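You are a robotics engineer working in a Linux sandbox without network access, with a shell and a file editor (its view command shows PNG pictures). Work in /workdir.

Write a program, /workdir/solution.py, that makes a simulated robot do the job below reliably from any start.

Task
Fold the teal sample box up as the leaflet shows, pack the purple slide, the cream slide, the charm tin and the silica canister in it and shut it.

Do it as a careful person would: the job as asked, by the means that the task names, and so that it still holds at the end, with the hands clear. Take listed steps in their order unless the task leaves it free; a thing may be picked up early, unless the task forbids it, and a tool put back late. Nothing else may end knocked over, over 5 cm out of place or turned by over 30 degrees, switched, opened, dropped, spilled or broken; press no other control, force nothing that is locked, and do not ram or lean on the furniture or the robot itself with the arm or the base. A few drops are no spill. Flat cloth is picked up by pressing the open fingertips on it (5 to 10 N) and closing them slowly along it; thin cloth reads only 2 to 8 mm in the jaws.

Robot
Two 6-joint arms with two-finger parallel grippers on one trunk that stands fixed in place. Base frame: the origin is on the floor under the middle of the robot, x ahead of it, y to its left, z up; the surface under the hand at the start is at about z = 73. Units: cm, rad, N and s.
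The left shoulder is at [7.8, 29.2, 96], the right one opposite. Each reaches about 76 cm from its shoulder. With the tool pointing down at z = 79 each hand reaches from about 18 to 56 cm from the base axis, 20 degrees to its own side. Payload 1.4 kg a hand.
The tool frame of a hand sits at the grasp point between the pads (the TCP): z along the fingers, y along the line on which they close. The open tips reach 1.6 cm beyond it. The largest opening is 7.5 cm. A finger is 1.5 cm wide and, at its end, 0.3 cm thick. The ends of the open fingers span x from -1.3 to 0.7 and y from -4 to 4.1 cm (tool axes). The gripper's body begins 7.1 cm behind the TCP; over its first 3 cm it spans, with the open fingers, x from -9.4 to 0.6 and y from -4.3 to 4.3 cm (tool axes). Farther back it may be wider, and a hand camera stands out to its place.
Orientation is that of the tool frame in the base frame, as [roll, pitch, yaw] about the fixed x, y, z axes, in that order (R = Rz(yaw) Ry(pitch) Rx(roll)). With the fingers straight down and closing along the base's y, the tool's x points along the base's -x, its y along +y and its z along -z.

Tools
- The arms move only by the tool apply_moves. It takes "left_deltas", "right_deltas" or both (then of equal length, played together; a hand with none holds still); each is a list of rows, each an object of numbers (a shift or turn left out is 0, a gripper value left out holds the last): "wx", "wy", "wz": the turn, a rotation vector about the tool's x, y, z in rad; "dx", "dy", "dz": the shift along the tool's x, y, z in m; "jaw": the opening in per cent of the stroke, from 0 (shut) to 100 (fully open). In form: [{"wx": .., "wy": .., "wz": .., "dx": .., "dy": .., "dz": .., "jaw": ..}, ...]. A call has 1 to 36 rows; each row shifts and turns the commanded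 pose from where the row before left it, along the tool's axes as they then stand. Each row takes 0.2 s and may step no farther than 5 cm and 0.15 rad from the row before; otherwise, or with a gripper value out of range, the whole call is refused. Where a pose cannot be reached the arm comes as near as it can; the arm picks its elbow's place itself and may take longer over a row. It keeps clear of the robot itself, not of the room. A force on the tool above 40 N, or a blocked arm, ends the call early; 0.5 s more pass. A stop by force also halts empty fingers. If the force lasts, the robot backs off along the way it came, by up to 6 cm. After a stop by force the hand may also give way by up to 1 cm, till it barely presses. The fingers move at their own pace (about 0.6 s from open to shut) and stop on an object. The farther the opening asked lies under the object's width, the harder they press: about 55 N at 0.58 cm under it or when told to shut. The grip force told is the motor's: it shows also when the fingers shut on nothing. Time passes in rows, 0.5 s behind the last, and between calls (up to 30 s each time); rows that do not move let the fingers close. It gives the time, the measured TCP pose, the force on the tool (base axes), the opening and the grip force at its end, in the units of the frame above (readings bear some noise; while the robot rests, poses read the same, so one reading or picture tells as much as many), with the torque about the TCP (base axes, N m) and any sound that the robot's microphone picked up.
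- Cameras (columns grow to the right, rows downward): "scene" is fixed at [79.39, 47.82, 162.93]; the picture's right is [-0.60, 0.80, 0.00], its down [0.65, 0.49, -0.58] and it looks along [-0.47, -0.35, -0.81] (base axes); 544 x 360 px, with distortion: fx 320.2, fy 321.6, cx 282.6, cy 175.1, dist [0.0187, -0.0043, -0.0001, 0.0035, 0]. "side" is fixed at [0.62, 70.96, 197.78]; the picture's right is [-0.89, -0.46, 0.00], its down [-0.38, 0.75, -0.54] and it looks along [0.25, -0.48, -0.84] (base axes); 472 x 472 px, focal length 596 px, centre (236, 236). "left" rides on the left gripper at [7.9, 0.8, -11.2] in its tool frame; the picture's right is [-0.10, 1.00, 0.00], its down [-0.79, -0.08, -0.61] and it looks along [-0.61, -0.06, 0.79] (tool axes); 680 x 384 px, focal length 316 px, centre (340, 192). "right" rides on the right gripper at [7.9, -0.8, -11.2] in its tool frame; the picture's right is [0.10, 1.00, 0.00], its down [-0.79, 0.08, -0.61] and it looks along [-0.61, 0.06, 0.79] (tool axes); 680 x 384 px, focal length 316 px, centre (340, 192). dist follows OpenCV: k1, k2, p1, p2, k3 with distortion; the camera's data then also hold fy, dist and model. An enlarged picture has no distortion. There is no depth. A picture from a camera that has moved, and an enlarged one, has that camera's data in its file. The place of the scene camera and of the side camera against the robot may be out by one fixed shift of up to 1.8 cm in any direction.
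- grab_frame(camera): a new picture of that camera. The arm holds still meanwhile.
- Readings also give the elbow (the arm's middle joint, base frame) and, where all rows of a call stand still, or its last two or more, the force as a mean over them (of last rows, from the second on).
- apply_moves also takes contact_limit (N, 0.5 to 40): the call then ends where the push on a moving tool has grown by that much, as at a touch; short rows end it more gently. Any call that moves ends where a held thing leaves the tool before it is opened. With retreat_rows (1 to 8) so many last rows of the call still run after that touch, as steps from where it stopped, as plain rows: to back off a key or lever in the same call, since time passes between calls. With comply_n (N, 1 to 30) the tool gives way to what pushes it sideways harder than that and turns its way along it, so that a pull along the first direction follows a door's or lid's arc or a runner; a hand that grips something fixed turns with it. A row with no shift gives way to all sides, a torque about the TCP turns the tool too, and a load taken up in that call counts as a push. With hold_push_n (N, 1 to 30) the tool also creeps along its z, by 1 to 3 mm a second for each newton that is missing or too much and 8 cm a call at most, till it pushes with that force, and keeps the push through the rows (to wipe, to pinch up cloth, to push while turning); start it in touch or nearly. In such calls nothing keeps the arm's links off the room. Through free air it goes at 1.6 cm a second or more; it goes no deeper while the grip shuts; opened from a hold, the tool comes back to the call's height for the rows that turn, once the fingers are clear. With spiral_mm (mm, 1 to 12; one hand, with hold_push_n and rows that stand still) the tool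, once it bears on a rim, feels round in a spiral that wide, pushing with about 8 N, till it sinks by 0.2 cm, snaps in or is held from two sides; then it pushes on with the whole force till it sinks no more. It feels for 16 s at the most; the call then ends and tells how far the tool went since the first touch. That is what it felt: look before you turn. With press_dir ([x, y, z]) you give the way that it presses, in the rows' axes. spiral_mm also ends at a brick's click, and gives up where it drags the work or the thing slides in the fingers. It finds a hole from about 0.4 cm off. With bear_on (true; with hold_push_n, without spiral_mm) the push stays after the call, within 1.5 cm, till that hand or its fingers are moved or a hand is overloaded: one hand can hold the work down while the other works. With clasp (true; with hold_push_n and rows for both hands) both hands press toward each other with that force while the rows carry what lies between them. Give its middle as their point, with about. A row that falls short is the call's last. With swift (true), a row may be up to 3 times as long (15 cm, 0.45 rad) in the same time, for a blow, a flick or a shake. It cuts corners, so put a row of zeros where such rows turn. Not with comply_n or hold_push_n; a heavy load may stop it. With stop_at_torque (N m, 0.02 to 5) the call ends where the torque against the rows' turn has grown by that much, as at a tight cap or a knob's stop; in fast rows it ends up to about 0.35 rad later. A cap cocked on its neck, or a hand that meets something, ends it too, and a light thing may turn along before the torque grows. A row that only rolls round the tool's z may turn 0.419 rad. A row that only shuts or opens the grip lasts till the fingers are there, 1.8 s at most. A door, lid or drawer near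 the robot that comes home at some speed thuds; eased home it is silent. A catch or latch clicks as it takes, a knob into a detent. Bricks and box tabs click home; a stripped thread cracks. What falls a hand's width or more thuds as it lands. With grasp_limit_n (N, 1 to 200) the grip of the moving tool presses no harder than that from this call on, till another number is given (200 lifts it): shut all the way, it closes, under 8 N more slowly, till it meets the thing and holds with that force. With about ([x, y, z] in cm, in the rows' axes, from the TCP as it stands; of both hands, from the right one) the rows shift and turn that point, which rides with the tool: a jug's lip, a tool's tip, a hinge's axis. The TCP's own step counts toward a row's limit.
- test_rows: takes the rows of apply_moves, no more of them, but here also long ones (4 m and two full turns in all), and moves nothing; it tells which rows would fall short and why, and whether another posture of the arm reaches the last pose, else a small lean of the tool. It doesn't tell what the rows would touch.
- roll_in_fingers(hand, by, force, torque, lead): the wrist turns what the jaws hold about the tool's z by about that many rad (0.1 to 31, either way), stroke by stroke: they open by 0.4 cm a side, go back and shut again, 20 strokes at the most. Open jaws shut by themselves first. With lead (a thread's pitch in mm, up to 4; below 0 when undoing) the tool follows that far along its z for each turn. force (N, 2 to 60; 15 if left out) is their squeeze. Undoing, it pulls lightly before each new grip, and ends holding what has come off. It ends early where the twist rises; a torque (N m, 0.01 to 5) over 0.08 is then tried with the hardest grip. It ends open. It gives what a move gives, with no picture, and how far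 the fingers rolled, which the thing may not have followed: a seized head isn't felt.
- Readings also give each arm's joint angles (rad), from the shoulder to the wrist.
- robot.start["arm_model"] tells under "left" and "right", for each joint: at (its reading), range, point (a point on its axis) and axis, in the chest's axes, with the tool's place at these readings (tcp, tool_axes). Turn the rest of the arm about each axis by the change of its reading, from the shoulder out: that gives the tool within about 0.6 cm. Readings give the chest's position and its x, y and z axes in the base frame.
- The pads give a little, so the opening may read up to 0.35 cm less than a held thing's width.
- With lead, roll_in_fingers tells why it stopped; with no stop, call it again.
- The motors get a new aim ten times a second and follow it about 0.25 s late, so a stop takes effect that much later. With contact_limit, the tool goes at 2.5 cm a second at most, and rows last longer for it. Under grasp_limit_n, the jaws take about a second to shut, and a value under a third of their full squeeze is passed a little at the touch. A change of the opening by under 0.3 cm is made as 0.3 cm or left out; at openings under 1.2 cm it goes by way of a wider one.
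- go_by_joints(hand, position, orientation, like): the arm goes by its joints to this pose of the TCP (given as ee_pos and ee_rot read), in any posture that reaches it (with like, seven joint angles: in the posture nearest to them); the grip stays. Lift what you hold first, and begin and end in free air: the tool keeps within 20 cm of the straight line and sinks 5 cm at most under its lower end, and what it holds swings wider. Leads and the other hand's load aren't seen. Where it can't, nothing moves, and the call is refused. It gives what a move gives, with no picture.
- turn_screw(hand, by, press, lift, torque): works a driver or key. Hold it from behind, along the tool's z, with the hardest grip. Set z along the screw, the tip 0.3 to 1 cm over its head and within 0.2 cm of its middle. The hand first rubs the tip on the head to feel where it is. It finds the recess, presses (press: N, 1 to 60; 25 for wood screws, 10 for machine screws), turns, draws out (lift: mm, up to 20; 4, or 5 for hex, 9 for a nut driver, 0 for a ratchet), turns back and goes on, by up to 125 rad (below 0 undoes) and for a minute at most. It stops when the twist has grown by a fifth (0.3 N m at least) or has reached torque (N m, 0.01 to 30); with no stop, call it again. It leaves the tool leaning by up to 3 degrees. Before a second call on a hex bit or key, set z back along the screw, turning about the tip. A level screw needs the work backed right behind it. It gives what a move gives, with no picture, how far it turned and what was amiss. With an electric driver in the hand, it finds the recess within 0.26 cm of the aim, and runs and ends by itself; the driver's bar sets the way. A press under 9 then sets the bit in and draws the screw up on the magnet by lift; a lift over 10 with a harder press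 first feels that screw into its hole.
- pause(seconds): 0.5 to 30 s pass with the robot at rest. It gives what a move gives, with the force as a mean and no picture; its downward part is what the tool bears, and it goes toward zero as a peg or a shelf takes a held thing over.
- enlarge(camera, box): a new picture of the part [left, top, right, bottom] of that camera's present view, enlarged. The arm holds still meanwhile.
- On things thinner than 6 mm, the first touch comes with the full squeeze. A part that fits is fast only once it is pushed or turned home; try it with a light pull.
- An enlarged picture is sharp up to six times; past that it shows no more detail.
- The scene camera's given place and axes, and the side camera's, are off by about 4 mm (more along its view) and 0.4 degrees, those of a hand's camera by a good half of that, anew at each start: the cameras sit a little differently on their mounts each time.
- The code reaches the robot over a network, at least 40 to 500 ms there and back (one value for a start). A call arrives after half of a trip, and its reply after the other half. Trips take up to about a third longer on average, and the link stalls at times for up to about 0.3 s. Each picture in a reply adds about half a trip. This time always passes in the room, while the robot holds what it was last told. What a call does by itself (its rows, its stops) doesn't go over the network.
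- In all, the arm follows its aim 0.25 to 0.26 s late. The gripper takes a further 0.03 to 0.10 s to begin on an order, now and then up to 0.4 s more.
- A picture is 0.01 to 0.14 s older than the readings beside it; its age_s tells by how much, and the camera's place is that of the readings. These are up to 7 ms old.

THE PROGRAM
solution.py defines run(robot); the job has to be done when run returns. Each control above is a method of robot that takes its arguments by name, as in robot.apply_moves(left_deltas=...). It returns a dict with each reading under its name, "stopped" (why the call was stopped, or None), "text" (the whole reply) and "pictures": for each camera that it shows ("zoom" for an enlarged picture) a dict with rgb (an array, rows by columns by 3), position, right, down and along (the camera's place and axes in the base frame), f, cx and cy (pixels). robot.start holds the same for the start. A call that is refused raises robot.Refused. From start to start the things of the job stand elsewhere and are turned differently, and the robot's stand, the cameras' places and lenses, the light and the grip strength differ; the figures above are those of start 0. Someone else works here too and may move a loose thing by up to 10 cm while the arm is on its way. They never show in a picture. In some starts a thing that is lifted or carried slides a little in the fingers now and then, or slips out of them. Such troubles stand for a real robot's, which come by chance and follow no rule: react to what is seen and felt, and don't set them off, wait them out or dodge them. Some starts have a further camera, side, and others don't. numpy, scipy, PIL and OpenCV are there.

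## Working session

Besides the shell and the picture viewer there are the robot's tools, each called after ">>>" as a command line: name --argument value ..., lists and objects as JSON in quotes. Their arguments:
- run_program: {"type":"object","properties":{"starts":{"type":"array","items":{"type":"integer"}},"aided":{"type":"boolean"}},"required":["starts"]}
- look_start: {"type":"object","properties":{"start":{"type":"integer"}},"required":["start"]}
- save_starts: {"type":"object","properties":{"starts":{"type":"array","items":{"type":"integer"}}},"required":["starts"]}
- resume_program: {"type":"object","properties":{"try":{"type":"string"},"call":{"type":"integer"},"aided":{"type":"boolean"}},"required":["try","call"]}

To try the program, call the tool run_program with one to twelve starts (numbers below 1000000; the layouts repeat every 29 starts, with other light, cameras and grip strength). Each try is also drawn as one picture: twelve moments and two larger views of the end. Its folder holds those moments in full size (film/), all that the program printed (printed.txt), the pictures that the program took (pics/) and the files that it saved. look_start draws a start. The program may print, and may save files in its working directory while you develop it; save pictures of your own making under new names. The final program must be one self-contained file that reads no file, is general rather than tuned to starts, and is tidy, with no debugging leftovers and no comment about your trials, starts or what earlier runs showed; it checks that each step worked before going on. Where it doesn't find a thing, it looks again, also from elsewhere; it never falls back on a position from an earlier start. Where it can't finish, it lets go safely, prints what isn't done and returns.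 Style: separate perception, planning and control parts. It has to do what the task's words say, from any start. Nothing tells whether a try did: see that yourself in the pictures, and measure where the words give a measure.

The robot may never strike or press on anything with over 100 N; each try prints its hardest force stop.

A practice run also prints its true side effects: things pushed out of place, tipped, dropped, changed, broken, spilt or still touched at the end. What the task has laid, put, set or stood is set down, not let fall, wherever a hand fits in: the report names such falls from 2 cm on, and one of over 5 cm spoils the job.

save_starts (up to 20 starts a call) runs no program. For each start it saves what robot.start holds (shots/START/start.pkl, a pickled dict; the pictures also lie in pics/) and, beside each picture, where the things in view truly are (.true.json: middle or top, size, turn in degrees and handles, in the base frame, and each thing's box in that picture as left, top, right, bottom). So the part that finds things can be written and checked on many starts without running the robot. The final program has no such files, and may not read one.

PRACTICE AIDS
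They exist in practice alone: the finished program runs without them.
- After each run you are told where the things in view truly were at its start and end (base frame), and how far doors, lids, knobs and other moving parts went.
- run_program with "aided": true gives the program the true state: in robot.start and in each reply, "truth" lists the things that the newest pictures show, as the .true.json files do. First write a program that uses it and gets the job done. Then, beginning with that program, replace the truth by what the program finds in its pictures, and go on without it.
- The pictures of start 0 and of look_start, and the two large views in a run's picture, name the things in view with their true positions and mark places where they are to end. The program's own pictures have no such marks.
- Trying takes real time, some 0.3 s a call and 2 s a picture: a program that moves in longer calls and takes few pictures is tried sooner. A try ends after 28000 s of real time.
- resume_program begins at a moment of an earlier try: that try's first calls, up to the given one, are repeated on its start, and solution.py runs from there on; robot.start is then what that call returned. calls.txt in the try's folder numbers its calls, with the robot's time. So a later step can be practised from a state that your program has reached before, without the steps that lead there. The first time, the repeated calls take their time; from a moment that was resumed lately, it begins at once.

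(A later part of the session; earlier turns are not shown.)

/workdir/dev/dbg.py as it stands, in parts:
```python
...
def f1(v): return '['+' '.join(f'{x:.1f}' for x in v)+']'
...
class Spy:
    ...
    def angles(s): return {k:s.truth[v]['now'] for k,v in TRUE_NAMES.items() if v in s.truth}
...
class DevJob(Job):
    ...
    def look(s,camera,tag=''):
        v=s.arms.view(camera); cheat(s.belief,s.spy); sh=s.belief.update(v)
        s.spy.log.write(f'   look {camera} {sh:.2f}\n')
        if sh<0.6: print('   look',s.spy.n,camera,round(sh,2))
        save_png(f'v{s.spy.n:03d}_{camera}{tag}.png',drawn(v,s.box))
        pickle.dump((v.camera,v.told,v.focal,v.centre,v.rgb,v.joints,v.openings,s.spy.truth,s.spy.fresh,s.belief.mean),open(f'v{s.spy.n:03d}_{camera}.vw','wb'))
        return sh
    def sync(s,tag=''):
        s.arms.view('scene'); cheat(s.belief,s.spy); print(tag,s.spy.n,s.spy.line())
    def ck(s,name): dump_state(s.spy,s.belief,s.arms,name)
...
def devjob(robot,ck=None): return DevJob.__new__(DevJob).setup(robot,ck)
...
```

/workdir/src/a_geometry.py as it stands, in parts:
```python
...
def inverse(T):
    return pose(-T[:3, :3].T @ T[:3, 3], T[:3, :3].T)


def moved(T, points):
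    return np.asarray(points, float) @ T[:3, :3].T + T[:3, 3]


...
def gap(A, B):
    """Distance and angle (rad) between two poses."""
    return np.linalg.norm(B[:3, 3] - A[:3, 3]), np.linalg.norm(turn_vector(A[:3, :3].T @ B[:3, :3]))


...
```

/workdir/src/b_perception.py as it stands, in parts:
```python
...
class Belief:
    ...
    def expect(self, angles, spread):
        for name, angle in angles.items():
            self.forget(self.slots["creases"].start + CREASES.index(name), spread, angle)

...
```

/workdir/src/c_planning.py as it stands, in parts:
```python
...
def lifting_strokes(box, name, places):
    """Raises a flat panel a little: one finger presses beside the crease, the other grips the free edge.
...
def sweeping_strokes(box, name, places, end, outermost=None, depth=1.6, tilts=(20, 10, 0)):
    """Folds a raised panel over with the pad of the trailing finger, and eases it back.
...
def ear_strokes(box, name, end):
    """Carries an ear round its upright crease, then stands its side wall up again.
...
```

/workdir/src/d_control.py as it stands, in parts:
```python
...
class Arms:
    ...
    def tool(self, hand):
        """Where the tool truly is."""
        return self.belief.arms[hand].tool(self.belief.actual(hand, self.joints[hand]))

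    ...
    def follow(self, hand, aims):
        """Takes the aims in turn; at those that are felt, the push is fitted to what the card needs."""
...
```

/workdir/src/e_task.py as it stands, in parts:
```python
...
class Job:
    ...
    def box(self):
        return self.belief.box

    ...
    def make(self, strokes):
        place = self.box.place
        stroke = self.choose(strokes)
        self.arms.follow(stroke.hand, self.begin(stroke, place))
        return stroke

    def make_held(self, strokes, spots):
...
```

```bash
cd /workdir && sed -n 40,75p src/c_planning.py; cat src/d_control.py src/e_task.py
```

```text
    lag = np.linalg.norm((arm.chain(joints)[2] * give[..., None]).sum(1), axis=1, keepdims=True)
    joints = joints - belief.joint_errors(hand, joints - belief[hand, "offset"]) + give / np.maximum(1, lag / MOST_LAG)
    if margin.min() < 0:
        return joints, margin.min()
    if abs(np.diff(joints, axis=0)).max(initial=0) > 1.6:
        return joints, -1
    return joints, arm.solve(arm.tool(joints))[1].min()


def finger_distance(points, opening):
    """Lower bound of the distance from points in the tool's frame to the wedge-shaped fingers."""
    x, y, back = points[:, 0], abs(points[:, 1]) - opening / 2, FINGER_TIP - points[:, 2]
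    return np.max([-y, (y - 0.3 - 0.32 * back) * 0.95, x - 0.7, (-1.3 - 0.93 * back - x) * 0.73, -back, back - 9], 0)


def body_distance(points):
    def to_block(centre, half):
        return np.linalg.norm(np.maximum(abs(points - centre) - half, 0), axis=1)

    return np.minimum(to_block((-4.4, 0, -13.1), (5, 4.5, 6)), to_block((5, 0, -13), (5.5, 2.4, 2.6)))


BODY_CORNERS = np.array([*itertools.product((0.6, -9.4), (-4.5, 4.5), (-7.1, -19)),
                         *itertools.product((10.5,), (-2.4, 2.4), (-10.4, -15.6))])


def hand_points(aim):
    """Points on the surface of the hand at an aim."""
    fingers = [(x, side * (aim.opening / 2 + y), FINGER_TIP - back) for side in (1, -1) for back in np.arange(9)
               for x in np.linspace(0.7, -1.3 - 0.93 * back, 2 + back // 2) for y in (0, 0.3 + 0.32 * back)]
    body = itertools.product(np.linspace(0.6, -9.4, 4), np.linspace(-4.5, 4.5, 4), np.linspace(-7.1, -19, 5))
    camera = itertools.product((3, 6, 8.5, 10.5), (-2.4, 0, 2.4), (-10.4, -13, -15.6))
    return moved(aim.pose, [*fingers, *body, *camera])


def hand_room(stroke, points):


# ======================================================================================================
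# Control
# ======================================================================================================

MOST_ROWS = 36
TRAVEL_HEIGHT = TABLE + 14


def row_between(A, B):
    step = inverse(A) @ B
    values = (*step[:3, 3] / 100, *turn_vector(step[:3, :3]))
    return dict(zip(("dx", "dy", "dz", "wx", "wy", "wz"), map(float, values)))


class Stopped(Exception):
    """A move ended early."""


class Arms:
    """Turns aims into rows, and keeps track of what is commanded and what is read."""

    def __init__(self, robot, belief):
        self.robot, self.belief = robot, belief
        self.grips = dict.fromkeys(HANDS, FULL_GRIP)
        self.take(robot.start)
        self.commands = dict(self.poses)
        self.told_openings = dict(self.openings)

    def take(self, reading):
        self.reading = reading
        self.poses = {hand: pose(reading[hand + "_ee_pos"],
                                 Rotation.from_euler("xyz", reading[hand + "_ee_rot"]).as_matrix()) for hand in HANDS}
        self.joints = {hand: self.belief.arms[hand].solve(self.poses[hand])[0] for hand in HANDS}
        self.openings = {hand: reading[hand + "_gripper_width"] for hand in HANDS}

    def tool(self, hand):
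        """Where the tool truly is."""
        return self.belief.arms[hand].tool(self.belief.actual(hand, self.joints[hand]))

    def view(self, camera):
        picture = self.robot.grab_frame(camera=camera)["pictures"][camera]
        return View(camera, picture, self.joints, self.openings)

    def trailing(self, hand, aim):
        """How far the tool trails an aim along its push, and how far one more newton would bring it."""
        arm, way = self.belief.arms[hand], unit(aim.push)
        joints = self.belief.actual(hand, self.joints[hand])
        levers = arm.torques(joints, aim.at, way)
        tool = arm.tool(joints - LINK_GIVE * arm.torques(joints, aim.at, aim.push))
        return (moved(aim.pose, aim.at) - moved(tool, aim.at)) @ way, 100 * levers ** 2 @ (MOTOR_GIVE + LINK_GIVE)

    def follow(self, hand, aims):
        """Takes the aims in turn; at those that are felt, the push is fitted to what the card needs."""
        extra, batch = 0.0, []
        for aim in aims:
            if aim.feel:
                aim = replace(aim, push=aim.push + extra * unit(aim.push))
            batch.append(aim)
            if aim.feel:
                self.pass_through(hand, batch)
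                lag, give = self.trailing(hand, aim)
                extra, batch = np.clip(extra + 0.7 * lag / give, -0.8 * np.linalg.norm(aim.push), 8), []
        if batch:
            self.pass_through(hand, batch)

    def pass_through(self, hand, aims):
        poses = self.belief.arms[hand].tool(commanded_joints(self.belief, hand, aims)[0])
        for grip, legs in itertools.groupby(zip(aims, poses), lambda leg: leg[0].grip):
            path, last = [], self.commands[hand]
            for aim, goal in legs:
                distance, angle = gap(last, goal)
                count = math.ceil(max(distance / aim.pace, angle / min(0.14, 0.04 * aim.pace), 1))
                path += [(between(last, goal, (i + 1) / count), aim.opening) for i in range(count)]
                path += [(goal, aim.opening)] * aim.wait
                last = goal
            self.play(hand, path, grip)

    def play(self, hand, path, grip):
        for first in range(0, len(path), MOST_ROWS):
            rows = []
            for goal, opening in path[first:first + MOST_ROWS]:
                rows.append(row_between(self.commands[hand], goal))
                if abs(opening - self.told_openings[hand]) > 0.05:
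                    rows[-1]["jaw"] = float(np.clip(100 * opening / FULL_OPENING, 0, 100))
                    self.told_openings[hand] = opening
                self.commands[hand] = goal
            options = {} if grip == self.grips[hand] else {"grasp_limit_n": grip}
            self.grips[hand] = grip
            self.take(self.robot.apply_moves(**{hand + "_deltas": rows}, **options))
            if self.reading["stopped"] or "out of reach" in self.reading["text"]:
                self.commands[hand] = self.poses[hand]
                raise Stopped(self.reading["stopped"] or "out of reach")

    def route(self, hand, start, goal):
        """Free-air poses to a goal: up, across with the joints turning evenly, and down."""
        arm, ends = self.belief.arms[hand], []
        for end in (start, goal):
            rises = [shifted(end, max(0, height - end[2, 3]) * EZ) for height in TRAVEL_HEIGHT - np.arange(8)]
            ends.append(next((T for T in rises if arm.solve(T)[1] > 0.02), end))
        first, last = (arm.solve(end)[0] for end in ends)
        count = max(1, math.ceil(abs(last - first).max() / 0.3))
        return [*arm.tool(np.linspace(first, last, count + 1)), goal]

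    def travel(self, hand, aim):
        aims = [Aim(T, aim.opening, pace=3.5, grip=aim.grip) for T in self.route(hand, self.tool(hand), aim.pose)]
        self.follow(hand, aims[:-1] + [replace(aim, pace=2.5, wait=2)])
        distance, angle = gap(self.commands[hand], self.poses[hand])
        if distance > 0.6 or angle > 0.025:
            self.commands[hand] = self.poses[hand]
            self.follow(hand, [replace(aim, wait=2)])

    def allows(self, paths):
        """Asks the robot whether the hands can take these poses, one hand after the other."""
        total = sum(len(path) for path in paths.values())
        rows, done = {}, 0
        for hand, path in paths.items():
            poses = [self.commands[hand], *path]
            moves = [row_between(a, b) for a, b in zip(poses, poses[1:])]
            rows[hand + "_deltas"] = [{"dx": 0.0}] * done + moves + [{"dx": 0.0}] * (total - done - len(moves))
            done += len(moves)
        reply = self.robot.test_rows(**rows)
        return not any("fall short" in key for key in reply)


# ======================================================================================================
# The task
# ======================================================================================================

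PARKED = {hand: pose((30, 36 * s, 96), tool_axes(-EZ, -EX)) for hand, s in zip(HANDS, (1, -1))}


class Job:
    def __init__(self, robot):
        self.belief = Belief(robot.start)
        self.arms = Arms(robot, self.belief)
        self.obstacles = np.zeros((0, 3))

    @property
    def box(self):
        return self.belief.box

    def look(self, camera):
        return self.belief.update(self.arms.view(camera))

    def park(self, hand):
        if gap(self.arms.tool(hand), PARKED[hand])[0] > 3:
            self.arms.travel(hand, Aim(PARKED[hand], self.arms.told_openings[hand]))

    def path(self, stroke, most, back=True):
        """The poses of a stroke, with the way there and back, thinned out."""
        hand = stroke.hand
        there = self.arms.route(hand, self.arms.tool(hand), stroke.aims[0].pose)[:-1]
        home = self.arms.route(hand, stroke.aims[-1].pose, PARKED[hand]) if back else []
        aims = [Aim(T, 0) for T in there] + stroke.aims + [Aim(T, 0) for T in home]
        poses = self.belief.arms[hand].tool(commanded_joints(self.belief, hand, aims)[0])
        return list(poses[np.unique(np.linspace(0, len(poses) - 1, most).round().astype(int))])

    def choose(self, strokes):
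        for stroke in ranked(self.belief, strokes, self.obstacles)[:8]:
            self.park(other(stroke.hand))
            if self.arms.allows({stroke.hand: self.path(stroke, 30)}):
                return stroke
        raise Unfinished("no way to reach")

    def choose_held(self, strokes, spots):
        """A stroke, and a hold of the other hand that leaves room for it."""
        box, pairs = self.box, []
        strokes = ranked(self.belief, strokes, self.obstacles, 20)
        for hand in {stroke.hand for stroke in strokes}:
            holds = ranked(self.belief, holding_strokes(box, other(hand), spots), self.obstacles, 150)
            for stroke in (stroke for stroke in strokes if stroke.hand == hand):
                swept = np.vstack([aim.box.cloud(without=holds[0].touches) for aim in stroke.aims[::3]])
                for hold in holds:
                    pressing = replace(hold, joints=hold.joints[-1:])
                    room = arm_room(self.belief, stroke, pressing)
                    if room > -1:
                        lever = np.linalg.norm(hold.aims[-1].pose[:2, 3] - stroke.aims[2].pose[:2, 3])
                        pairs.append((stroke.merit + hold.merit + comfort(room, 7) - lever / 100, stroke, hold, swept))
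        for hand in HANDS:
            self.park(hand)
        tried = 0
        for merit, stroke, hold, swept in sorted(pairs, key=lambda pair: -pair[0]):
            if (clearance(replace(hold, aims=hold.aims[-1:]), swept) > 0.8
                    and hand_room(stroke, hand_points(hold.aims[-1])) > 2):
                if self.arms.allows({hold.hand: self.path(hold, 8, False), stroke.hand: self.path(stroke, 28)}):
                    return stroke, hold
                tried += 1
                if tried > 25:
                    break
        raise Unfinished("no way to reach with both hands")

    def begin(self, stroke, planned_at):
        """Takes a hand to its stroke, looks once more, and returns the aims moved to where the box is."""
        self.arms.travel(stroke.hand, stroke.aims[0])
        self.look(stroke.hand)
        change = self.box.place @ inverse(planned_at)
        return [replace(aim, pose=change @ aim.pose, push=change[:3, :3] @ aim.push) for aim in stroke.aims]

    def make(self, strokes):
        place = self.box.place
        stroke = self.choose(strokes)
        self.arms.follow(stroke.hand, self.begin(stroke, place))
        return stroke

    def make_held(self, strokes, spots):
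        place = self.box.place
        stroke, hold = self.choose_held(strokes, spots)
        holding = self.begin(hold, place)
        self.arms.follow(hold.hand, holding)
        self.arms.follow(stroke.hand, self.begin(stroke, place))
        self.park(stroke.hand)
        self.arms.follow(hold.hand, holding[-2::-1])
        return stroke, hold
```

```bash
cd /workdir && cat dev/dbg.py dev/y1.py dev/lg.py mk.sh dev/mont.py
```

```text
# ---------------------------------------------------------------- development only
import pickle, sys, time, os, traceback
np.set_printoptions(precision=2, suppress=True, linewidth=200)
TRUE_NAMES={'front':'front wall','top':'wall top','inner':'inner wall','back':'back wall','lid':'lid','flap':'lid flap','side+':'right side','side-':'left side','front ear+':'right front ear','front ear-':'left front ear','back ear+':'right back ear','back ear-':'left back ear','wing+':'right lid wing','wing-':'left lid wing'}
def short(n): return ''.join(w[0] for w in n[:-1].split())+n[-1] if n[-1] in '+-' else n
def f1(v): return '['+' '.join(f'{x:.1f}' for x in v)+']'
def f2(v): return '['+' '.join(f'{x:.2f}' for x in v)+']'
class Spy:
    """wraps the robot: counts calls, keeps the truth, logs"""
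    def __init__(s,robot,n=0):
        s.r=robot; s.start=robot.start; s.n=n; s.truth={}; s.fresh=set(); s.log=open('log.txt','w'); s.see(robot.start); s.Refused=robot.Refused; s.views=[]
    def see(s,r):
        if r.get('truth'):
            t={t['name'].replace('teal sample box','').strip() or 'box':t for t in r['truth']}; s.truth.update(t); s.fresh=set(t)
    def __getattr__(s,name):
        def call(**kw):
            r=getattr(s.r,name)(**kw); s.n+=1; s.see(r)
            if name=='test_rows': s.log.write(f"{s.n} test {[ (k,v[:150]) for k,v in r.items() if 'short' in k]}\n")
            elif name!='grab_frame' and name!='enlarge':
                snd=[l for l in r['text'].split('\n') if 'sound' in l.lower() or 'heard' in l.lower() or 'click' in l.lower()]
                s.log.write(f"{s.n} {name} {[k for k in kw]} {r['stopped']} {snd} {s.line()}\n")
                if snd or r['stopped']: print('   call',s.n,r['stopped'],snd)
                if 'out of reach' in r['text']: print('   call',s.n,[l[:400] for l in r['text'].split('\n') if 'out of reach' in l])
            s.log.flush(); return r
        return call
    def angles(s): return {k:s.truth[v]['now'] for k,v in TRUE_NAMES.items() if v in s.truth}
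    def place(s): b=s.truth['box']; return [b['centre'][0],b['centre'][1],b['yaw']]
    def line(s):
        if 'box' not in s.truth: return ''
        b=s.truth['box']
        return f1(s.place())+(f" t{b['tilt']}" if b['tilt'] else '')+' '+' '.join(f"{short(k)}={a:.0f}"+('' if TRUE_NAMES[k] in s.fresh else '?') for k,a in s.angles().items() if abs(a)>0.5)
def cheat(belief,spy):
    belief.forget(belief.slots['place'],(.04,.04,.3),spy.place()); belief.expect(spy.angles(),0.5)
def drawn(view,box,k=1):
    im=cv2.resize(view.rgb,None,fx=k,fy=k,interpolation=cv2.INTER_CUBIC)
    for c in cv2.findContours(view.hidden,cv2.RETR_LIST,cv2.CHAIN_APPROX_SIMPLE)[0]: cv2.polylines(im,[c*k],True,(90,90,255),1)
    for n,p in PANELS.items():
        X=moved(box.frames[n],lifted(p.outline,CARD/2))
        for a,b in zip(X,np.roll(X,-1,0)):
            if view.local(a)[2]>2 and view.local(b)[2]>2:
                cv2.line(im,*[tuple(int(t) for t in np.round(((view.pixels(q)+.5)*k-.5)*8)) for q in(a,b)],(255,255,0),1,cv2.LINE_AA,3)
    return im
def save_png(name,im): cv2.imwrite(name,im[...,::-1])
def dump_state(spy,belief,arms,name,extra=None):
    st={k:v for k,v in spy.start.items() if k!='pictures'}
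    pickle.dump(dict(n=spy.n,start=st,mean=belief.mean,cov=belief.cov,last=belief.last_joints,cmd=arms.commands,told=arms.told_openings,grips=arms.grips,reading={k:v for k,v in arms.reading.items() if k!='pictures'},truth=spy.truth,extra=extra),open(f'ck_{name}.pkl','wb'))
    print(f'CK {name} call {spy.n}')
def load_state(robot,path):
    d=pickle.load(open(path,'rb')); spy=Spy(robot,d['n']); spy.start=d['start']; spy.truth=d['truth']|spy.truth
    belief=Belief(d['start']); belief.mean,belief.cov,belief.last_joints=d['mean'],d['cov'],d['last']
    arms=Arms(spy,belief); arms.take(d['reading']); arms.commands,arms.told_openings,arms.grips=d['cmd'],d['told'],d['grips']
    return spy,belief,arms,d['extra']
def desc(s,box=None):
    T=s.aims[min(2,len(s.aims)-1)].pose
    if box: T=inverse(box.place)@T
    return f"{s.hand} m={s.merit:.2f} p={f1(T[:3,3])} z={f2(T[:3,2])} x={f2(T[:3,0])}"
class DevJob(Job):
    """takes the box from the truth"""
    def setup(s,robot,ck=None):
        s.obstacles=np.zeros((0,3))
        if ck: s.spy,s.belief,s.arms,s.extra=load_state(robot,ck)
        else:
            s.spy=Spy(robot); Job.__init__(s,s.spy)
        return s
    def look(s,camera,tag=''):
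        v=s.arms.view(camera); cheat(s.belief,s.spy); sh=s.belief.update(v)
        s.spy.log.write(f'   look {camera} {sh:.2f}\n')
        if sh<0.6: print('   look',s.spy.n,camera,round(sh,2))
        save_png(f'v{s.spy.n:03d}_{camera}{tag}.png',drawn(v,s.box))
        pickle.dump((v.camera,v.told,v.focal,v.centre,v.rgb,v.joints,v.openings,s.spy.truth,s.spy.fresh,s.belief.mean),open(f'v{s.spy.n:03d}_{camera}.vw','wb'))
        return sh
    def sync(s,tag=''):
        s.arms.view('scene'); cheat(s.belief,s.spy); print(tag,s.spy.n,s.spy.line())
    def ck(s,name): dump_state(s.spy,s.belief,s.arms,name)
    def say(s,tag,h):
        M=inverse(s.box.place)@s.arms.tool(h); w=s.arms.openings[h]; r=s.arms.reading
        print(tag,*[f1(moved(M,(-.45,sg*w/2,1.6))) for sg in(1,-1)],'w',w,'F',np.round(s.box.place[:3,:3].T@r.get(h+'_mean force',r[h+'_ft_force']),0),s.spy.line())
    def calibrate(s):
        for h,sg in zip(HANDS,(1,-1)):
            s.park(other(h))
            for p,z,x in(((34,14*sg,94),(0,0,-1),(-1,0,0)),((42,8*sg,86),(0,-.3*sg,-1),(0,sg,0)),((32,2*sg,85),(.3,-.3*sg,-1),(-1,-.6*sg,0)),((46,14*sg,86),(.2,0,-1),(.4,sg,0))):
                s.arms.travel(h,Aim(pose(p,tool_axes(z,np.array(x,float))),7.5)); s.look(h)
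            print(h,np.degrees(s.belief[h,'offset']),s.belief[h,'mount'])
def devjob(robot,ck=None): return DevJob.__new__(DevJob).setup(robot,ck)
_take=Arms.take
def _logged_take(s,r):
    _take(s,r)
    if hasattr(s,'commands') and isinstance(s.robot,Spy):
        s.robot.log.write('      '+' | '.join(f"{h[0]} gap {gap(s.commands[h],s.poses[h])[0]:.1f} {np.degrees(gap(s.commands[h],s.poses[h])[1]):.0f}d F{f1(r.get(h+'_mean force',r[h+'_ft_force']))} w{s.openings[h]}" for h in HANDS)+'\n')
Arms.take=_logged_take
def stepwise(j,hand,aims,tag=''):
    for i,a in enumerate(aims):
        try: j.arms.follow(hand,[a])
        except Stopped as e: print('STOP',i,e); j.say(f'{tag}{i}',hand); return False
        j.say(f'{tag}{i} g{gap(j.arms.commands[hand],j.arms.poses[hand])[0]:.1f}',hand)
    return True
_trail=Arms.trailing
def _logged_trail(s,hand,aim):
    r=_trail(s,hand,aim); s.robot.log.write(f'      feel push {np.linalg.norm(aim.push):.1f} lag {r[0]:.2f} give {r[1]:.2f}\n'); return r
Arms.trailing=_logged_trail
SPOTS=[(x,y) for x in(-4,0,4) for y in(11,17,-11,-17)]
def run(robot):
    j=devjob(robot,'/workdir/runs/029_start4/ck_sides.pkl')
    for n in('side+','side-'):
        place=j.box.place
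        st,ho=j.choose_held(sweeping_strokes(j.box,n,(-4,0,4),140,depth=1.2),SPOTS); print(desc(st,j.box),'|',desc(ho,j.box))
        hs=j.begin(ho,place); j.arms.follow(ho.hand,hs)
        aims=j.begin(st,place); h=st.hand
        j.arms.follow(h,[replace(a,feel=False) for a in aims[:13]]); j.say('135',h); a=aims[12]; way=unit(unit(a.push)*.4+a.pose[:3,2]*.6-EZ*.3); print(way)
        try:
            for f in (8,14,20,25,30):
                j.arms.follow(h,[replace(a,push=way*f,feel=False,wait=3)]); j.say(f'f{f} g{gap(j.arms.commands[h],j.arms.poses[h])[0]:.1f} {gap(j.arms.commands[h],j.arms.poses[h])[1]:.2f}',h)
        except Stopped as e: print(e)
        j.arms.follow(h,[replace(x,pace=.5,feel=False) for x in aims[13:]]); j.park(h); j.arms.follow(ho.hand,hs[-2::-1]); j.sync()
    j.ck('sides')
import sys,re
# compact view of a run's log: lg.py RUN FIRST LAST
import glob
d=sorted(glob.glob(f'/workdir/runs/{int(sys.argv[1]):03d}_*'))[0] if sys.argv[1].isdigit() else sys.argv[1]
a,b=int(sys.argv[2]),int(sys.argv[3]); n=0; out=[]
for l in open(d+'/log.txt'):
    m=re.match(r'(\d+) (\w+)',l)
    if m:
        n=int(m.group(1)); l=re.sub(r"apply_moves \['(l|r)\w+'(.*?)\] None \[\]",r'\1',l.strip())
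        if a<=n<=b: out.append(l)
    elif a<=n<=b and out:
        if 'gap' in l:
            h=out[-1].split()[1][0]; p=[x.strip() for x in l.split('|') if x.strip()[0]==h]; out[-1]+=' '+(p[0][2:] if p else '')
        else: out[-1]+=' '+l.strip()
print('\n'.join(o[:230] for o in out))
#!/bin/bash
cd /workdir; cat src/[a-z]_*.py ${1:+dev/dbg.py} "$@" > solution.py; python3 -m py_compile solution.py
import sys,pickle,glob
from PIL import Image,ImageDraw
def load(f):
    if f.endswith('.pkl'): return Image.fromarray(pickle.load(open(f,'rb'))[0]['rgb'])
    return Image.open(f).convert('RGB')
cols=int(sys.argv[1]); w=int(sys.argv[2]); fs=sys.argv[3:]
ims=[load(f) for f in fs]; ims=[m.resize((w,int(m.height*w/m.width)),Image.LANCZOS) for m in ims]
rows=[ims[i:i+cols] for i in range(0,len(ims),cols)]
W=Image.new('RGB',(w*cols,sum(max(m.height for m in r) for r in rows))); y=0;k=0
for r in rows:
    for i,m in enumerate(r):
        W.paste(m,(i*w,y)); ImageDraw.Draw(W).text((i*w+3,y+3),fs[k].split('/')[-1][:-4],fill=(255,255,0)); k+=1
    y+=max(m.height for m in r)
W.save('/workdir/tmp/a.png')
```

```bash
cd /workdir && cat src/b_perception.py
```

```text
# ======================================================================================================
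# Perception: pictures
# ======================================================================================================

def sampled(image, pixels):
    u, v = np.moveaxis(pixels.astype(np.float32), -1, 0)
    return cv2.remap(image, u, v, cv2.INTER_LINEAR, borderMode=cv2.BORDER_REPLICATE)


class View:
    """A picture freed of distortion, its camera (axes: right, down, along) and the arms' readings."""

    def __init__(self, camera, picture, joints, openings):
        self.camera, self.joints, self.openings = camera, dict(joints), dict(openings)
        self.rgb, self.focal = picture["rgb"], picture["f"]
        self.centre = np.array([picture["cx"], picture["cy"]]) - 0.5
        if "dist" in picture:
            lens, ideal = (np.array([[self.focal, 0, self.centre[0]], [0, fy, self.centre[1]], [0, 0, 1]])
                           for fy in (picture["fy"], self.focal))
            self.rgb = cv2.undistort(self.rgb, lens, np.array(picture["dist"], float), None, ideal)
        axes = Rotation.from_matrix(np.stack([picture[key] for key in ("right", "down", "along")], 1))
        self.told = self.pose = pose(picture["position"], axes.as_matrix())
        self.size = np.array(self.rgb.shape[1::-1])
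        red, green, blue = np.moveaxis(cv2.GaussianBlur(self.rgb.astype(np.float32), (0, 0), 0.7), -1, 0)
        self.teal = np.minimum(green, 1.15 * blue) - red
        self.hidden = self.blank_mask()

    def blank_mask(self):
        return np.zeros(self.rgb.shape[:2], np.uint8)

    def local(self, points):
        return moved(inverse(self.pose), points)

    def pixels(self, points):
        local = self.local(points)
        return local[..., :2] / np.maximum(local[..., 2:], 0.5) * self.focal + self.centre

    def shows(self, points, border=4):
        pixels = self.pixels(points)
        return (self.local(points)[..., 2] > 3) & ((pixels > border) & (pixels < self.size - 1 - border)).all(-1)

    def on_level(self, pixels, z):
        """Where the rays through these pixels meet a level plane."""
        slopes = (np.asarray(pixels, float) - self.centre) / self.focal
        rays = slopes @ self.pose[:3, :2].T + self.pose[:3, 2]
        return self.pose[:3, 3] + rays * (z - self.pose[2, 3]) / rays[..., 2:]

    def paint(self, mask, corners, value=1):
        """Fills a polygon in space, as far as it lies before the camera."""
        local, kept = self.local(corners), []
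        for a, b in zip(local, np.roll(local, -1, 0)):
            if a[2] >= 1:
                kept.append(a)
            if (a[2] >= 1) != (b[2] >= 1):
                kept.append(a + (b - a) * (1 - a[2]) / (b[2] - a[2]))
        if len(kept) > 2:
            kept = np.array(kept)
            pixels = kept[:, :2] / kept[:, 2:] * self.focal + self.centre
            cv2.fillPoly(mask, [np.round(pixels * 8).astype(np.int32)], value, cv2.LINE_8, 3)

    def hide(self, points):
        """Marks the hull of these points as hiding what lies behind."""
        points = points[self.local(points)[:, 2] > 0.7]
        if len(points) > 2:
            cv2.fillConvexPoly(self.hidden, cv2.convexHull(self.pixels(points).astype(np.int32)), 1)


def finger_corners(opening, side):
    return np.array([(x, side * (opening / 2 + y), z) for x, y, z in (
        (0.4, -0.1, 1.7), (-1.3, -0.1, 1.7), (0.4, 0.4, 1.7), (-1.3, 0.4, 1.7), (0.6, -0.1, -7),
        (0.6, 2.7, -6), (0.6, 2.7, -8), (-9, 2.7, -7), (-9, -0.1, -7))])


PALM_CORNERS = np.array(list(itertools.product((0.8, -9.4), (-5.5, 5.5), (-6.6, -10))), float)
BALL = unit([p for p in itertools.product((-1, 0, 1), repeat=3) if any(p)])


def hide_arms(view, belief):
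    view.hidden[:] = 0
    for hand, arm in belief.arms.items():
        tool, joints, _ = arm.chain(belief.actual(hand, view.joints[hand]))
        for side in (1, -1):
            view.hide(moved(tool, finger_corners(view.openings[hand], side)))
        view.hide(moved(tool, PALM_CORNERS))
        if hand != view.camera:
            links = [*joints[1:5], moved(tool, (-4.4, 0, -10)), moved(tool, (8.5, 0, -12.5))]
            for a, b, radius in zip(links, links[1:], (6, 6, 5.5, 5.5, 4)):
                view.hide(np.vstack([a + radius * BALL, b + radius * BALL]))
    view.hidden = cv2.dilate(view.hidden, np.ones((7, 7), np.uint8))


# ======================================================================================================
# Perception: the edges of the box
# ======================================================================================================

def rim_samples():
    rims = [edge_samples(panel.outline, 0.5) for panel in PANELS.values()]
    owners = np.concatenate([np.full(len(points), i) for i, (points, _) in enumerate(rims)])
    return *map(np.vstack, zip(*rims)), owners


RIM_POINTS, RIM_DIRECTIONS, RIM_OWNERS = rim_samples()
MOVED_BY = np.array([[crease in creases_under(name) for crease in CREASES] for name in PANELS])


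@dataclass
class Edges:
    """Points of the box's outline in a picture, with their panels and their outward normals (pixels)."""
    points: np.ndarray
    owners: np.ndarray
    normals: np.ndarray


def outline(view, box):
    mask = view.blank_mask()
    points, along, outward = np.zeros((3, len(RIM_POINTS), 3))
    for i, (name, panel) in enumerate(PANELS.items()):
        frame, own = box.frames[name], RIM_OWNERS == i
        face = CARD if moved(inverse(frame), view.pose[:3, 3])[2] > CARD / 2 else 0
        view.paint(mask, moved(frame, lifted(panel.outline, face)))
        points[own] = moved(frame, lifted(RIM_POINTS[own], face))
        along[own] = RIM_DIRECTIONS[own] @ frame[:3, :2].T
        outward[own] = np.cross(along[own], frame[:3, 2])
    pixels = view.pixels(points)
    normals = unit((view.pixels(points + 0.05 * along) - pixels)[:, ::-1] * (1, -1) + 1e-9)
    normals *= np.sign(((view.pixels(points + 0.05 * outward) - pixels) * normals).sum(1))[:, None]
    across = sampled(mask, pixels[:, None] + normals[:, None] * np.array([-2.5, 2, 3.5, 5])[:, None])
    kept = view.shows(points) & (across[:, 0] > 0) & ~across[:, 1:].any(1)
    kept &= sampled(view.hidden, pixels[None])[0] == 0
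    return Edges(points[kept], RIM_OWNERS[kept], normals[kept])


def edge_offsets(view, edges, reach):
    """How far out (pixels) the step from teal to something else lies at each point, and if there is one."""
    steps = np.arange(-reach - 3, reach + 3.01, 0.5)
    pixels = view.pixels(edges.points)[:, None] + edges.normals[:, None] * steps[:, None]
    teal, hidden = sampled(view.teal, pixels), sampled(view.hidden, pixels) > 0
    inner, outer, steps = teal[:, :-8], teal[:, 8:], steps[4:-4]
    drop = np.where((inner > 12) & (outer < 0.5 * inner) & ~hidden[:, 8:], teal[:, 2:-6] - teal[:, 6:-2], 0)
    best = np.argmax(drop * (1 - 0.5 * abs(steps) / reach), 1).clip(1, len(steps) - 2)
    a, b, c = (drop[np.arange(len(best)), best + k] for k in (-1, 0, 1))
    return steps[best] + 0.5 * np.clip(0.5 * (a - c) / np.minimum(a - 2 * b + c, -1e-6), -1, 1), b > 8


# ======================================================================================================
# Perception: one Kalman filter for the errors of arms and cameras and for the state of the box
# ======================================================================================================

PLAY = np.radians([0.12, 0.15, 0.15, 0.3, 0.3, 0.3])
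PLAY_RANGE = 0.8


class Belief:
    """Holds each joint's fixed offset and its changing play, the cameras' mounts, and the box."""

    def __init__(self, start):
        self.arms = {hand: Kinematics(start, hand) for hand in HANDS}
        spreads = {"place": (50, 50, 90), "creases": [0.3] * len(CREASES)}
        for hand in HANDS:
            spreads[hand, "offset"] = np.radians([1.2, 1.5, 1.7, 2.2, 2, 2])
            spreads[hand, "play"] = PLAY
            spreads[hand, "mount"] = [0.2] * 3 + [0.005] * 3
        for camera in ("scene", "side"):
            spreads[camera, "mount"] = [1.0] * 3 + [0.008] * 3
        ends = np.cumsum([len(spread) for spread in spreads.values()])
        self.slots = {key: slice(end - len(spreads[key]), end) for key, end in zip(spreads, ends)}
        self.mean = np.zeros(ends[-1])
        self.cov = np.diag(np.concatenate(list(spreads.values())) ** 2)
        self.last_joints = {hand: np.zeros(6) for hand in HANDS}

    def __getitem__(self, key):
        return self.mean[self.slots[key]]

    @property
    def box(self):
        return Box(flat_pose(*self["place"]), dict(zip(CREASES, self["creases"])))

    def nearness(self, hand, joints):
        """How much of the play that was seen last still holds at these joints."""
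        distance = np.linalg.norm(joints - self.last_joints[hand], axis=-1, keepdims=True)
        return np.exp(-(distance / PLAY_RANGE) ** 2)

    def joint_errors(self, hand, joints):
        return self[hand, "offset"] + self[hand, "play"] * self.nearness(hand, joints) + self.arms[hand].sag(joints)

    def actual(self, hand, joints):
        return joints + self.joint_errors(hand, joints)

    def forget(self, index, spread, value=None):
        """Sets entries anew, with no tie to what was known."""
        index = np.atleast_1d(np.arange(len(self.mean))[index])
        self.cov[index] = self.cov[:, index] = 0
        self.cov[index, index] = np.square(spread)
        if value is not None:
            self.mean[index] = value

    def expect(self, angles, spread):
        for name, angle in angles.items():
            self.forget(self.slots["creases"].start + CREASES.index(name), spread, angle)

    def loosen(self, key, spread):
        slot = self.slots[key]
        self.cov[slot, slot] += np.diag(np.square(spread))

    def carry_play(self, hand, joints):
        slot, kept = self.slots[hand, "play"], self.nearness(hand, joints)[0]
        self.mean[slot] *= kept
        self.cov[slot] *= kept
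        self.cov[:, slot] *= kept
        self.loosen((hand, "play"), PLAY * math.sqrt(1.05 - kept ** 2))
        self.last_joints[hand] = joints

    def locate(self, view):
        """Sets the view's camera pose; returns how it shifts and turns with each entry of the state."""
        name, slopes = view.camera, np.zeros((6, len(self.mean)))
        mount = self[name, "mount"]
        view.pose = view.told @ pose(mount[:3], turned(mount[3:]))
        if name in HANDS:
            arm, joints = self.arms[name], self.actual(name, view.joints[name])
            view.pose = arm.tool(joints) @ inverse(arm.tool(view.joints[name])) @ view.pose
            for part in ("offset", "play"):
                slopes[:, self.slots[name, part]] = arm.jacobian(joints, view.pose[:3, 3])
        slopes[:, self.slots[name, "mount"]] = np.kron(np.eye(2), view.pose[:3, :3])
        return slopes

    def edge_slopes(self, view, box, edges, camera_slopes):
        """How each edge point moves along its normal with each entry of the state."""
        local, points = view.local(edges.points), edges.points
        depthwise = -(edges.normals * local[:, :2]).sum(1) / local[:, 2]
        gradient = (np.c_[edges.normals, depthwise] * view.focal / local[:, 2:]) @ view.pose[:3, :3].T
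        slopes = -np.c_[gradient, np.cross(points - view.pose[:3, 3], gradient)] @ camera_slopes

        def turning(point, axis):
            return np.radians(np.cross(points - point, gradient) @ axis)

        slopes[:, self.slots["place"]] = np.c_[gradient[:, :2], turning(box.place[:3, 3], EZ)]
        folds = np.stack([turning(*box.crease(name)) for name in CREASES], 1)
        slopes[:, self.slots["creases"]] = folds * MOVED_BY[edges.owners]
        return slopes

    def fit(self, views, guess, reaches):
        """Iterated update from a first guess; returns mean, covariance and the share of edges that fit."""
        prior, root = self.mean, np.linalg.cholesky(self.cov + 1e-12 * np.eye(len(self.mean)))
        whitened = np.linalg.solve(root, guess - prior)
        information, share = np.eye(len(prior)), 0.0
        for reach in reaches:
            self.mean = prior + root @ whitened
            box, slopes, offsets, total = self.box, [], [], 0
            for view in views:
                camera_slopes = self.locate(view)
                edges = outline(view, box)
                if len(edges.points):
                    offset, found = edge_offsets(view, edges, reach)
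                    slopes.append(self.edge_slopes(view, box, edges, camera_slopes)[found] @ root)
                    offsets.append(offset[found])
                    total += len(offset)
            if not total:
                break
            slopes, offsets, step = np.vstack(slopes), np.concatenate(offsets), 0 * whitened
            for scale in max(0.5, reach / 5) * np.array([2, 2, 1, 1, 1, 1]):
                weights = 1 / (12 * (scale ** 2 + (offsets - slopes @ step) ** 2))
                information = slopes.T @ (slopes * weights[:, None]) + np.eye(len(prior))
                step = np.linalg.solve(information, slopes.T @ (weights * offsets) - whitened)
            whitened = whitened + step
            share = (abs(offsets - slopes @ step) < 1.2).sum() / total
        self.mean = prior
        return prior + root @ whitened, root @ np.linalg.solve(information, root.T), share

    def update(self, view):
        if view.camera in HANDS:
            self.carry_play(view.camera, view.joints[view.camera])
        self.locate(view)
        hide_arms(view, self)
        mean, cov, share = self.fit([view], self.mean, (30, 20, 12, 8, 5, 3, 3))
        if share > 0.6:
            self.mean, self.cov = mean, cov
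        self.locate(view)
        return share
```

```bash
cd /workdir && ls runs/039_start4 runs/039_start4/film | head -60; cat runs/039_start4/printed.txt | head -40; ls tmp
```

```text
runs/039_start4:
calls.txt
ck_sides.pkl
film
film.png
log.txt
pics
printed.txt
solution.py
v101_right.png
v101_right.vw
v104_left.png
v104_left.vw
v119_right.png
v119_right.vw
v122_left.png
v122_left.vw

runs/039_start4/film:
00_302s.png
01_302s.png
02_302s.png
03_319s.png
04_343s.png
05_352s.png
06_352s.png
07_372s.png
08_394s.png
09_406s.png
10_406s.png
11_406s.png
left m=0.00 p=[8.5 -1.2 7.5] z=[-0.34 -0.00 -0.94] x=[0.00 -1.00 0.00] | right m=0.00 p=[4.0 16.8 2.2] z=[-0.02 -0.50 -0.87] x=[-0.03 -0.87 0.50]
135 [0.3 -1.1 6.0] [7.4 -1.1 3.4] w 7.5 F [ 3. -1.  2.] [41.0 5.7 -178.0] s+=136 s-=79 fe+=-1 be+=-1
[ 0.37  0.01 -0.93]
f8 g1.3 0.01 [0.2 -1.1 5.9] [7.3 -1.1 3.3] w 7.5 F [3. 0. 7.] [41.0 5.7 -178.0] s+=138 s-=79 fe+=-4 be+=-4
f14 g1.9 0.02 [0.1 -1.1 5.6] [7.1 -1.1 3.0] w 7.5 F [ 4. -0. 12.] [41.0 5.7 -178.0] s+=141 s-=79 fe+=-10 be+=-10
f20 g2.5 0.03 [-0.1 -1.1 5.4] [6.9 -1.1 2.7] w 7.5 F [ 6.  0. 16.] [41.0 5.7 -178.0] s+=145 s-=79 fe+=-18 be+=-18
f25 g3.0 0.03 [-0.2 -1.2 5.2] [6.8 -1.2 2.5] w 7.49 F [ 7.  1. 19.] [41.0 5.7 -178.0] s+=148 s-=79 fe+=-25 be+=-26
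f30 g3.5 0.04 [-0.3 -1.2 5.0] [6.6 -1.2 2.3] w 7.49 F [ 9. -0. 23.] [41.1 5.7 -178.0] s+=151 s-=79 fe+=-34 be+=-34
 115 [41.1 5.7 -178.0] s+=88 s-=79 fe+=-16? be+=-17
left m=-0.25 p=[-8.1 -3.3 7.0] z=[0.17 0.26 -0.95] x=[-0.04 0.97 0.25] | right m=0.00 p=[0.3 10.3 2.1] z=[0.12 -0.23 -0.97] x=[0.45 -0.85 0.26]
135 [-0.1 -3.3 4.6] [-7.5 -3.3 3.4] w 7.5 F [-3.  0.  1.] [41.1 5.7 -178.0] s+=88 s-=133 fe+=-16? be+=-17
[-0.28 -0.14 -0.95]
f8 g4.7 0.17 [0.3 -3.3 4.3] [-7.1 -3.3 3.1] w 7.5 F [-2. -0.  6.] [41.1 5.7 -178.0] s+=88 s-=137 fe+=-16? fe-=-3 be+=-17 be-=-4
f14 g7.8 0.28 [0.6 -3.3 4.0] [-6.8 -3.3 2.7] w 7.5 F [-6.  1. 10.] [41.1 5.7 -178.0] s+=88 s-=142 fe+=-16? fe-=-11 be+=-17 be-=-11
f20 g8.1 0.29 [0.7 -3.3 3.9] [-6.7 -3.3 2.5] w 7.5 F [-5. -0. 10.] [41.1 5.7 -178.0] s+=88 s-=144 fe+=-16? fe-=-15 be+=-17 be-=-15
f25 g8.1 0.29 [0.7 -3.3 3.8] [-6.6 -3.3 2.5] w 7.5 F [-5. -1. 10.] [41.1 5.7 -178.0] s+=88 s-=144 fe+=-16? fe-=-16 be+=-17 be-=-17
f30 g8.0 0.29 [0.8 -3.3 3.8] [-6.6 -3.3 2.5] w 7.5 F [-5. -0.  9.] [41.1 5.7 -178.0] s+=88 s-=144 fe+=-16? fe-=-17 be+=-17 be-=-18
 133 [41.1 5.7 -178.0] s+=88 s-=86 fe+=-16? fe-=-6? be+=-17 be-=-6
CK sides call 133
a.png
blank.png
c.py
c2.py
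c3.py
c4.py
cal.pkl
f.py
g.py
gd.py
k.py
k2.py
ls.py
m.py
r.py
t1.py
t2.py
```

View /workdir/start0/pics/000_scene.png

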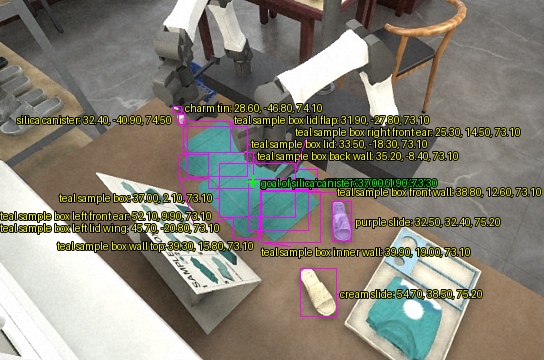

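```bash
cd /workdir && for r in 029 034 035 038; do echo "== $r"; awk '/^SPOTS=|^def run/{p=1} p' runs/${r}_start4/solution.py | tail -25; done
```

```text
== 029
SPOTS=[(x,y) for x in(-4,0,4) for y in(-11,-5,5,11)]
def run(robot):
    j=devjob(robot,'/workdir/runs/023_start4/ck_side+.pkl'); n='side-'
    st=j.make(lifting_strokes(j.box,n,(-5,0,5))); j.park(st.hand); j.sync()
    j.make_held(sweeping_strokes(j.box,n,(-5,0,5),137,10),SPOTS); j.sync()
    j.make_held(sweeping_strokes(j.box,'side+',(-5,0,5),137,60),SPOTS); j.sync(); j.ck('sides')
    n='wing-'
    st=j.make(lifting_strokes(j.box,n,(0,))); j.sync()
    j.make_held(sweeping_strokes(j.box,n,(0,),175),[(x,y) for x in(-4,0,4) for y in(11,18,24)]); j.sync()
    robot.pause(seconds=30); j.sync()
== 034
SPOTS=[(x,y) for x in(-4,0,4) for y in(-17,-11,-5,5,11,17)]
def run(robot):
    j=devjob(robot,'/workdir/runs/029_start4/ck_sides.pkl')
    for n in('front ear+','front ear-','back ear+','back ear-'):
        t=time.time()
        st,ho=j.make_held(ear_strokes(j.box,n,146),SPOTS); print(desc(st,j.box),'|',desc(ho,j.box),round(time.time()-t)); j.look(ho.hand); j.sync()
    j.ck('ears')
== 035
SPOTS=[(x,y) for x in(-4,0,4) for y in(5,11,17)]
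def run(robot):
    j=devjob(robot,'/workdir/runs/034_start4/ck_ears.pkl')
    st=j.make(lifting_strokes(j.box,'inner',(-2,0,2))); print(desc(st,j.box)); j.look(st.hand); j.sync(); j.ck('inner')
    place=j.box.place
    st,ho=j.choose_held(rolling_strokes(j.box,(-1,0,1)),SPOTS); print(desc(st,j.box),'|',desc(ho,j.box))
    j.arms.follow(ho.hand,j.begin(ho,place))
    aims=j.begin(st,place)
    for i,a in enumerate(aims):
        j.arms.follow(st.hand,[a]); t=j.spy.angles(); M=inverse(j.box.place)@j.arms.tool(st.hand); w=j.arms.openings[st.hand]
        print(i,[round(a.box.angles[n]) for n in FRONT],[round(t[n]) for n in (*FRONT,'side+','side-','front ear+','front ear-')],*[f1(moved(M,(-.45,sg*w/2,1.6))[1:]) for sg in(1,-1)],f'g{gap(j.arms.commands[st.hand],j.arms.poses[st.hand])[0]:.1f}')
    j.look(st.hand); j.sync()
== 038
SPOTS=[(x,y) for x in(-4,0,4) for y in(5,11,17)]
def steps(j,st,aims,names):
    for i,a in enumerate(aims):
        j.arms.follow(st.hand,[a]); t=j.spy.angles(); M=inverse(j.box.place)@j.arms.tool(st.hand); w=j.arms.openings[st.hand]
        print(i,*[round(a.box.angles[n]) for n in names[:3]],'|',*[round(t[n]) for n in names],f1((moved(M,a.at)-moved(inverse(j.box.place)@a.pose,a.at))[1:]),f'w{w:.1f} g{gap(j.arms.commands[st.hand],j.arms.poses[st.hand])[0]:.1f}')
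def run(robot):
    j=devjob(robot,'/workdir/runs/035_start4/ck_inner.pkl')
    N=(*FRONT,'side+','side-','front ear+','front ear-')
    st,ho=j.make_held(sweeping_strokes(j.box,'front',(-1,0,1),92,'inner',4.2,(55,50,45)),SPOTS); print(desc(st,j.box),'|',desc(ho,j.box))
    j.sync(); j.ck('front')
    place=j.box.place
    st,ho=j.choose_held(rolling_strokes(j.box,(-1,0,1)),SPOTS); print(desc(st,j.box),'|',desc(ho,j.box))
    j.arms.follow(ho.hand,j.begin(ho,place))
    steps(j,st,j.begin(st,place),N)
    j.look(st.hand); j.sync()
```

```bash
cd /workdir && cat >> dev/dbg.py <<'EOF'
def steps(j,st,aims,names):
    for i,a in enumerate(aims):
        j.arms.follow(st.hand,[a]); t=j.spy.angles(); M=inverse(j.box.place)@j.arms.tool(st.hand); w=j.arms.openings[st.hand]
        print(i,*[round(a.box.angles[n]) for n in names[:3]],'|',*[round(t[n]) for n in names],f1((moved(M,a.at)-moved(inverse(j.box.place)@a.pose,a.at))[1:]),f'w{w:.1f} g{gap(j.arms.commands[st.hand],j.arms.poses[st.hand])[0]:.1f}')
EOF
cat > dev/y1.py <<'EOF'
SPOTS=[(x,y) for x in(-4,0,4) for y in(-17,-11,-5,5,11,17)]
SP2=[(x,y) for x in(-4,0,4) for y in(5,11,17)]
def run(robot):
    j=devjob(robot,'/workdir/runs/039_start4/ck_sides.pkl')
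    j.belief.expect({'front ear+':-16,'front ear-':-6,'back ear-':-6},0.5)
    for n in('front ear+','front ear-','back ear+','back ear-'):
        t=time.time()
        st,ho=j.make_held(ear_strokes(j.box,n,152),SPOTS); j.look(ho.hand); j.sync()
    j.ck('ears')
    st=j.make(lifting_strokes(j.box,'inner',(-2,0,2))); j.look(st.hand); j.sync(); j.ck('inner')
    st,ho=j.make_held(sweeping_strokes(j.box,'front',(-1,0,1),92,'inner',4.2,(55,50,45)),SP2)
    j.sync(); j.ck('front')
EOF
./mk.sh dev/y1.py
```

```text
(no output)
```

>>> resume_program --try "039_start4" --call 133 --aided true

```text
start 4: the program ran to its end; ended at 672 s after 102 calls; force stops 0; side effects: none; picture: runs/040_start4/film.png
truly, at the start (base frame, cm): teal sample box middle [41.2, 5.8, 73.1], turned -179.0 degrees; purple slide middle [29.1, 44.7, 75.2], turned -108.0 degrees; teal sample box inside top [41.2, 5.6, 73.3], turned -179.0 degrees; cream slide middle [52.5, 45.4, 75.2], turned 34.0 degrees; charm tin middle [26.9, -25.5, 74.1], turned 13.0 degrees; silica canister middle [43.0, -36.8, 74.5], turned 57.0 degrees; teal sample box inner wall middle [41.0, 22.9, 73.1], turned to -0.0 degrees (shut 90.0, open 0.0); teal sample box right front ear middle [27.5, 15.8, 73.1], turned to -0.0 degrees (shut 90.0, open 0.0); teal sample box wall top middle [41.0, 19.7, 73.1], turned to -0.0 degrees (shut 90.0, open 0.0); teal sample box front wall middle [41.1, 16.4, 73.1], turned to -0.0 degrees (shut 90.0, open 0.0); teal sample box right side middle [27.6, 5.6, 73.1], turned to 0.0 degrees (shut 90.0, open 0.0); teal sample box right back ear middle [27.8, -4.7, 73.1], turned to 0.0 degrees (shut 90.0, open 0.0); teal sample box right lid wing middle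 [29.1, -15.5, 73.1], turned to 0.0 degrees (shut 90.0, open 0.0); teal sample box left front ear middle [54.7, 16.2, 73.1], turned to -0.0 degrees (shut 90.0, open 0.0); teal sample box back wall middle [41.4, -4.8, 73.1], turned to -0.0 degrees (shut 90.0, open 0.0); teal sample box lid middle [41.5, -14.9, 73.1], turned to -0.0 degrees (shut 90.0, open 0.0)
truly, at the end (base frame, cm): teal sample box middle [41.0, 6.0, 73.1], turned -178.0 degrees; purple slide middle [29.1, 44.7, 75.2], turned -108.0 degrees; teal sample box inside top [41.0, 5.8, 73.3], turned -178.0 degrees; cream slide middle [52.5, 45.4, 75.2], turned 34.0 degrees; charm tin middle [26.9, -25.5, 74.1], turned 13.0 degrees; silica canister middle [43.0, -36.8, 74.5], turned 57.0 degrees; teal sample box right back ear middle [32.8, -2.1, 76.7], turned to 79.8 degrees (shut 90.0, open 0.0); teal sample box back wall middle [41.3, -4.6, 73.1], turned to 0.0 degrees (shut 90.0, open 0.0); teal sample box left back ear middle [49.3, -1.8, 76.3], turned to 75.9 degrees (shut 90.0, open 0.0); teal sample box right side middle [29.7, 5.7, 76.0], turned to 77.1 degrees (shut 90.0, open 0.0); teal sample box left side middle [51.9, 6.3, 76.1], turned to 86.0 degrees (shut 90.0, open 0.0); teal sample box right front ear middle [32.3, 13.6, 76.7], turned to 80.0 degrees (shut 90.0, open 0.0); teal sample box left front ear middle [48.8, 14.2, 76.3], turned to 77.6 degrees (shut 90.0, open 0.0); teal sample box lid middle [41.6, -14.7, 73.1], turned to -0.0 degrees (shut 90.0, open 0.0); teal sample box front wall middle [40.7, 16.6, 73.1], turned to -0.0 degrees (shut 90.0, open 0.0); teal sample box wall top middle [40.7, 19.9, 73.2], turned to 7.6 degrees (shut 90.0, open 0.0)
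truly, parts that move: teal sample box inner wall turns from 90 (shut) to 0 (open) degrees: -0 at the start, -1.6 to 14.9 on the way, -1.6 at the end; teal sample box right front ear turns from 90 (shut) to 0 (open) degrees: -0 at the start, -33.8 to 149.7 on the way, 80 at the end; teal sample box wall top turns from 90 (shut) to 0 (open) degrees: -0 at the start, -0 to 25.2 on the way, 7.6 at the end; teal sample box front wall turns from 90 (shut) to 0 (open) degrees: -0 at the start, -0.1 to 0.1 on the way, -0 at the end; teal sample box right side turns from 90 (shut) to 0 (open) degrees: 0 at the start, 0 to 150.7 on the way, 77.1 at the end; teal sample box right back ear turns from 90 (shut) to 0 (open) degrees: 0 at the start, -34 to 148 on the way, 79.8 at the end; teal sample box right lid wing turns from 90 (shut) to 0 (open) degrees: 0 at the start, 0 to 0.2 on the way, 0.1 at the end; teal sample box left front ear turns from 90 (shut) to 0 (open) degrees: -0 at the start, -17.4 to 144.4 on the way, 77.6 at the end
 151 [41.1 5.7 -178.0] s+=79 s-=85 fe+=80 fe-=-6? be+=-17 be-=-6
   look 160 left 0.26
 171 [41.1 5.8 -178.0] s+=79 s-=84 fe+=80 fe-=78 be+=-17 be-=-6
   look 178 right 0.5
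 190 [41.1 5.7 -178.0] s+=77 s-=84 fe+=80 fe-=78 be+=80 be-=-6
 209 [41.1 5.8 -178.0] s+=77 s-=86 fe+=80 fe-=78 be+=80 be-=76
CK ears call 209
 220 [41.0 6.0 -178.0] top=8 inner=-2 s+=77 s-=86 fe+=80 fe-=78 be+=80 be-=76
CK inner call 220
 235 [41.0 6.0 -178.0] top=8 inner=-2? s+=77 s-=86 fe+=80 fe-=78 be+=80 be-=76
CK front call 235
```

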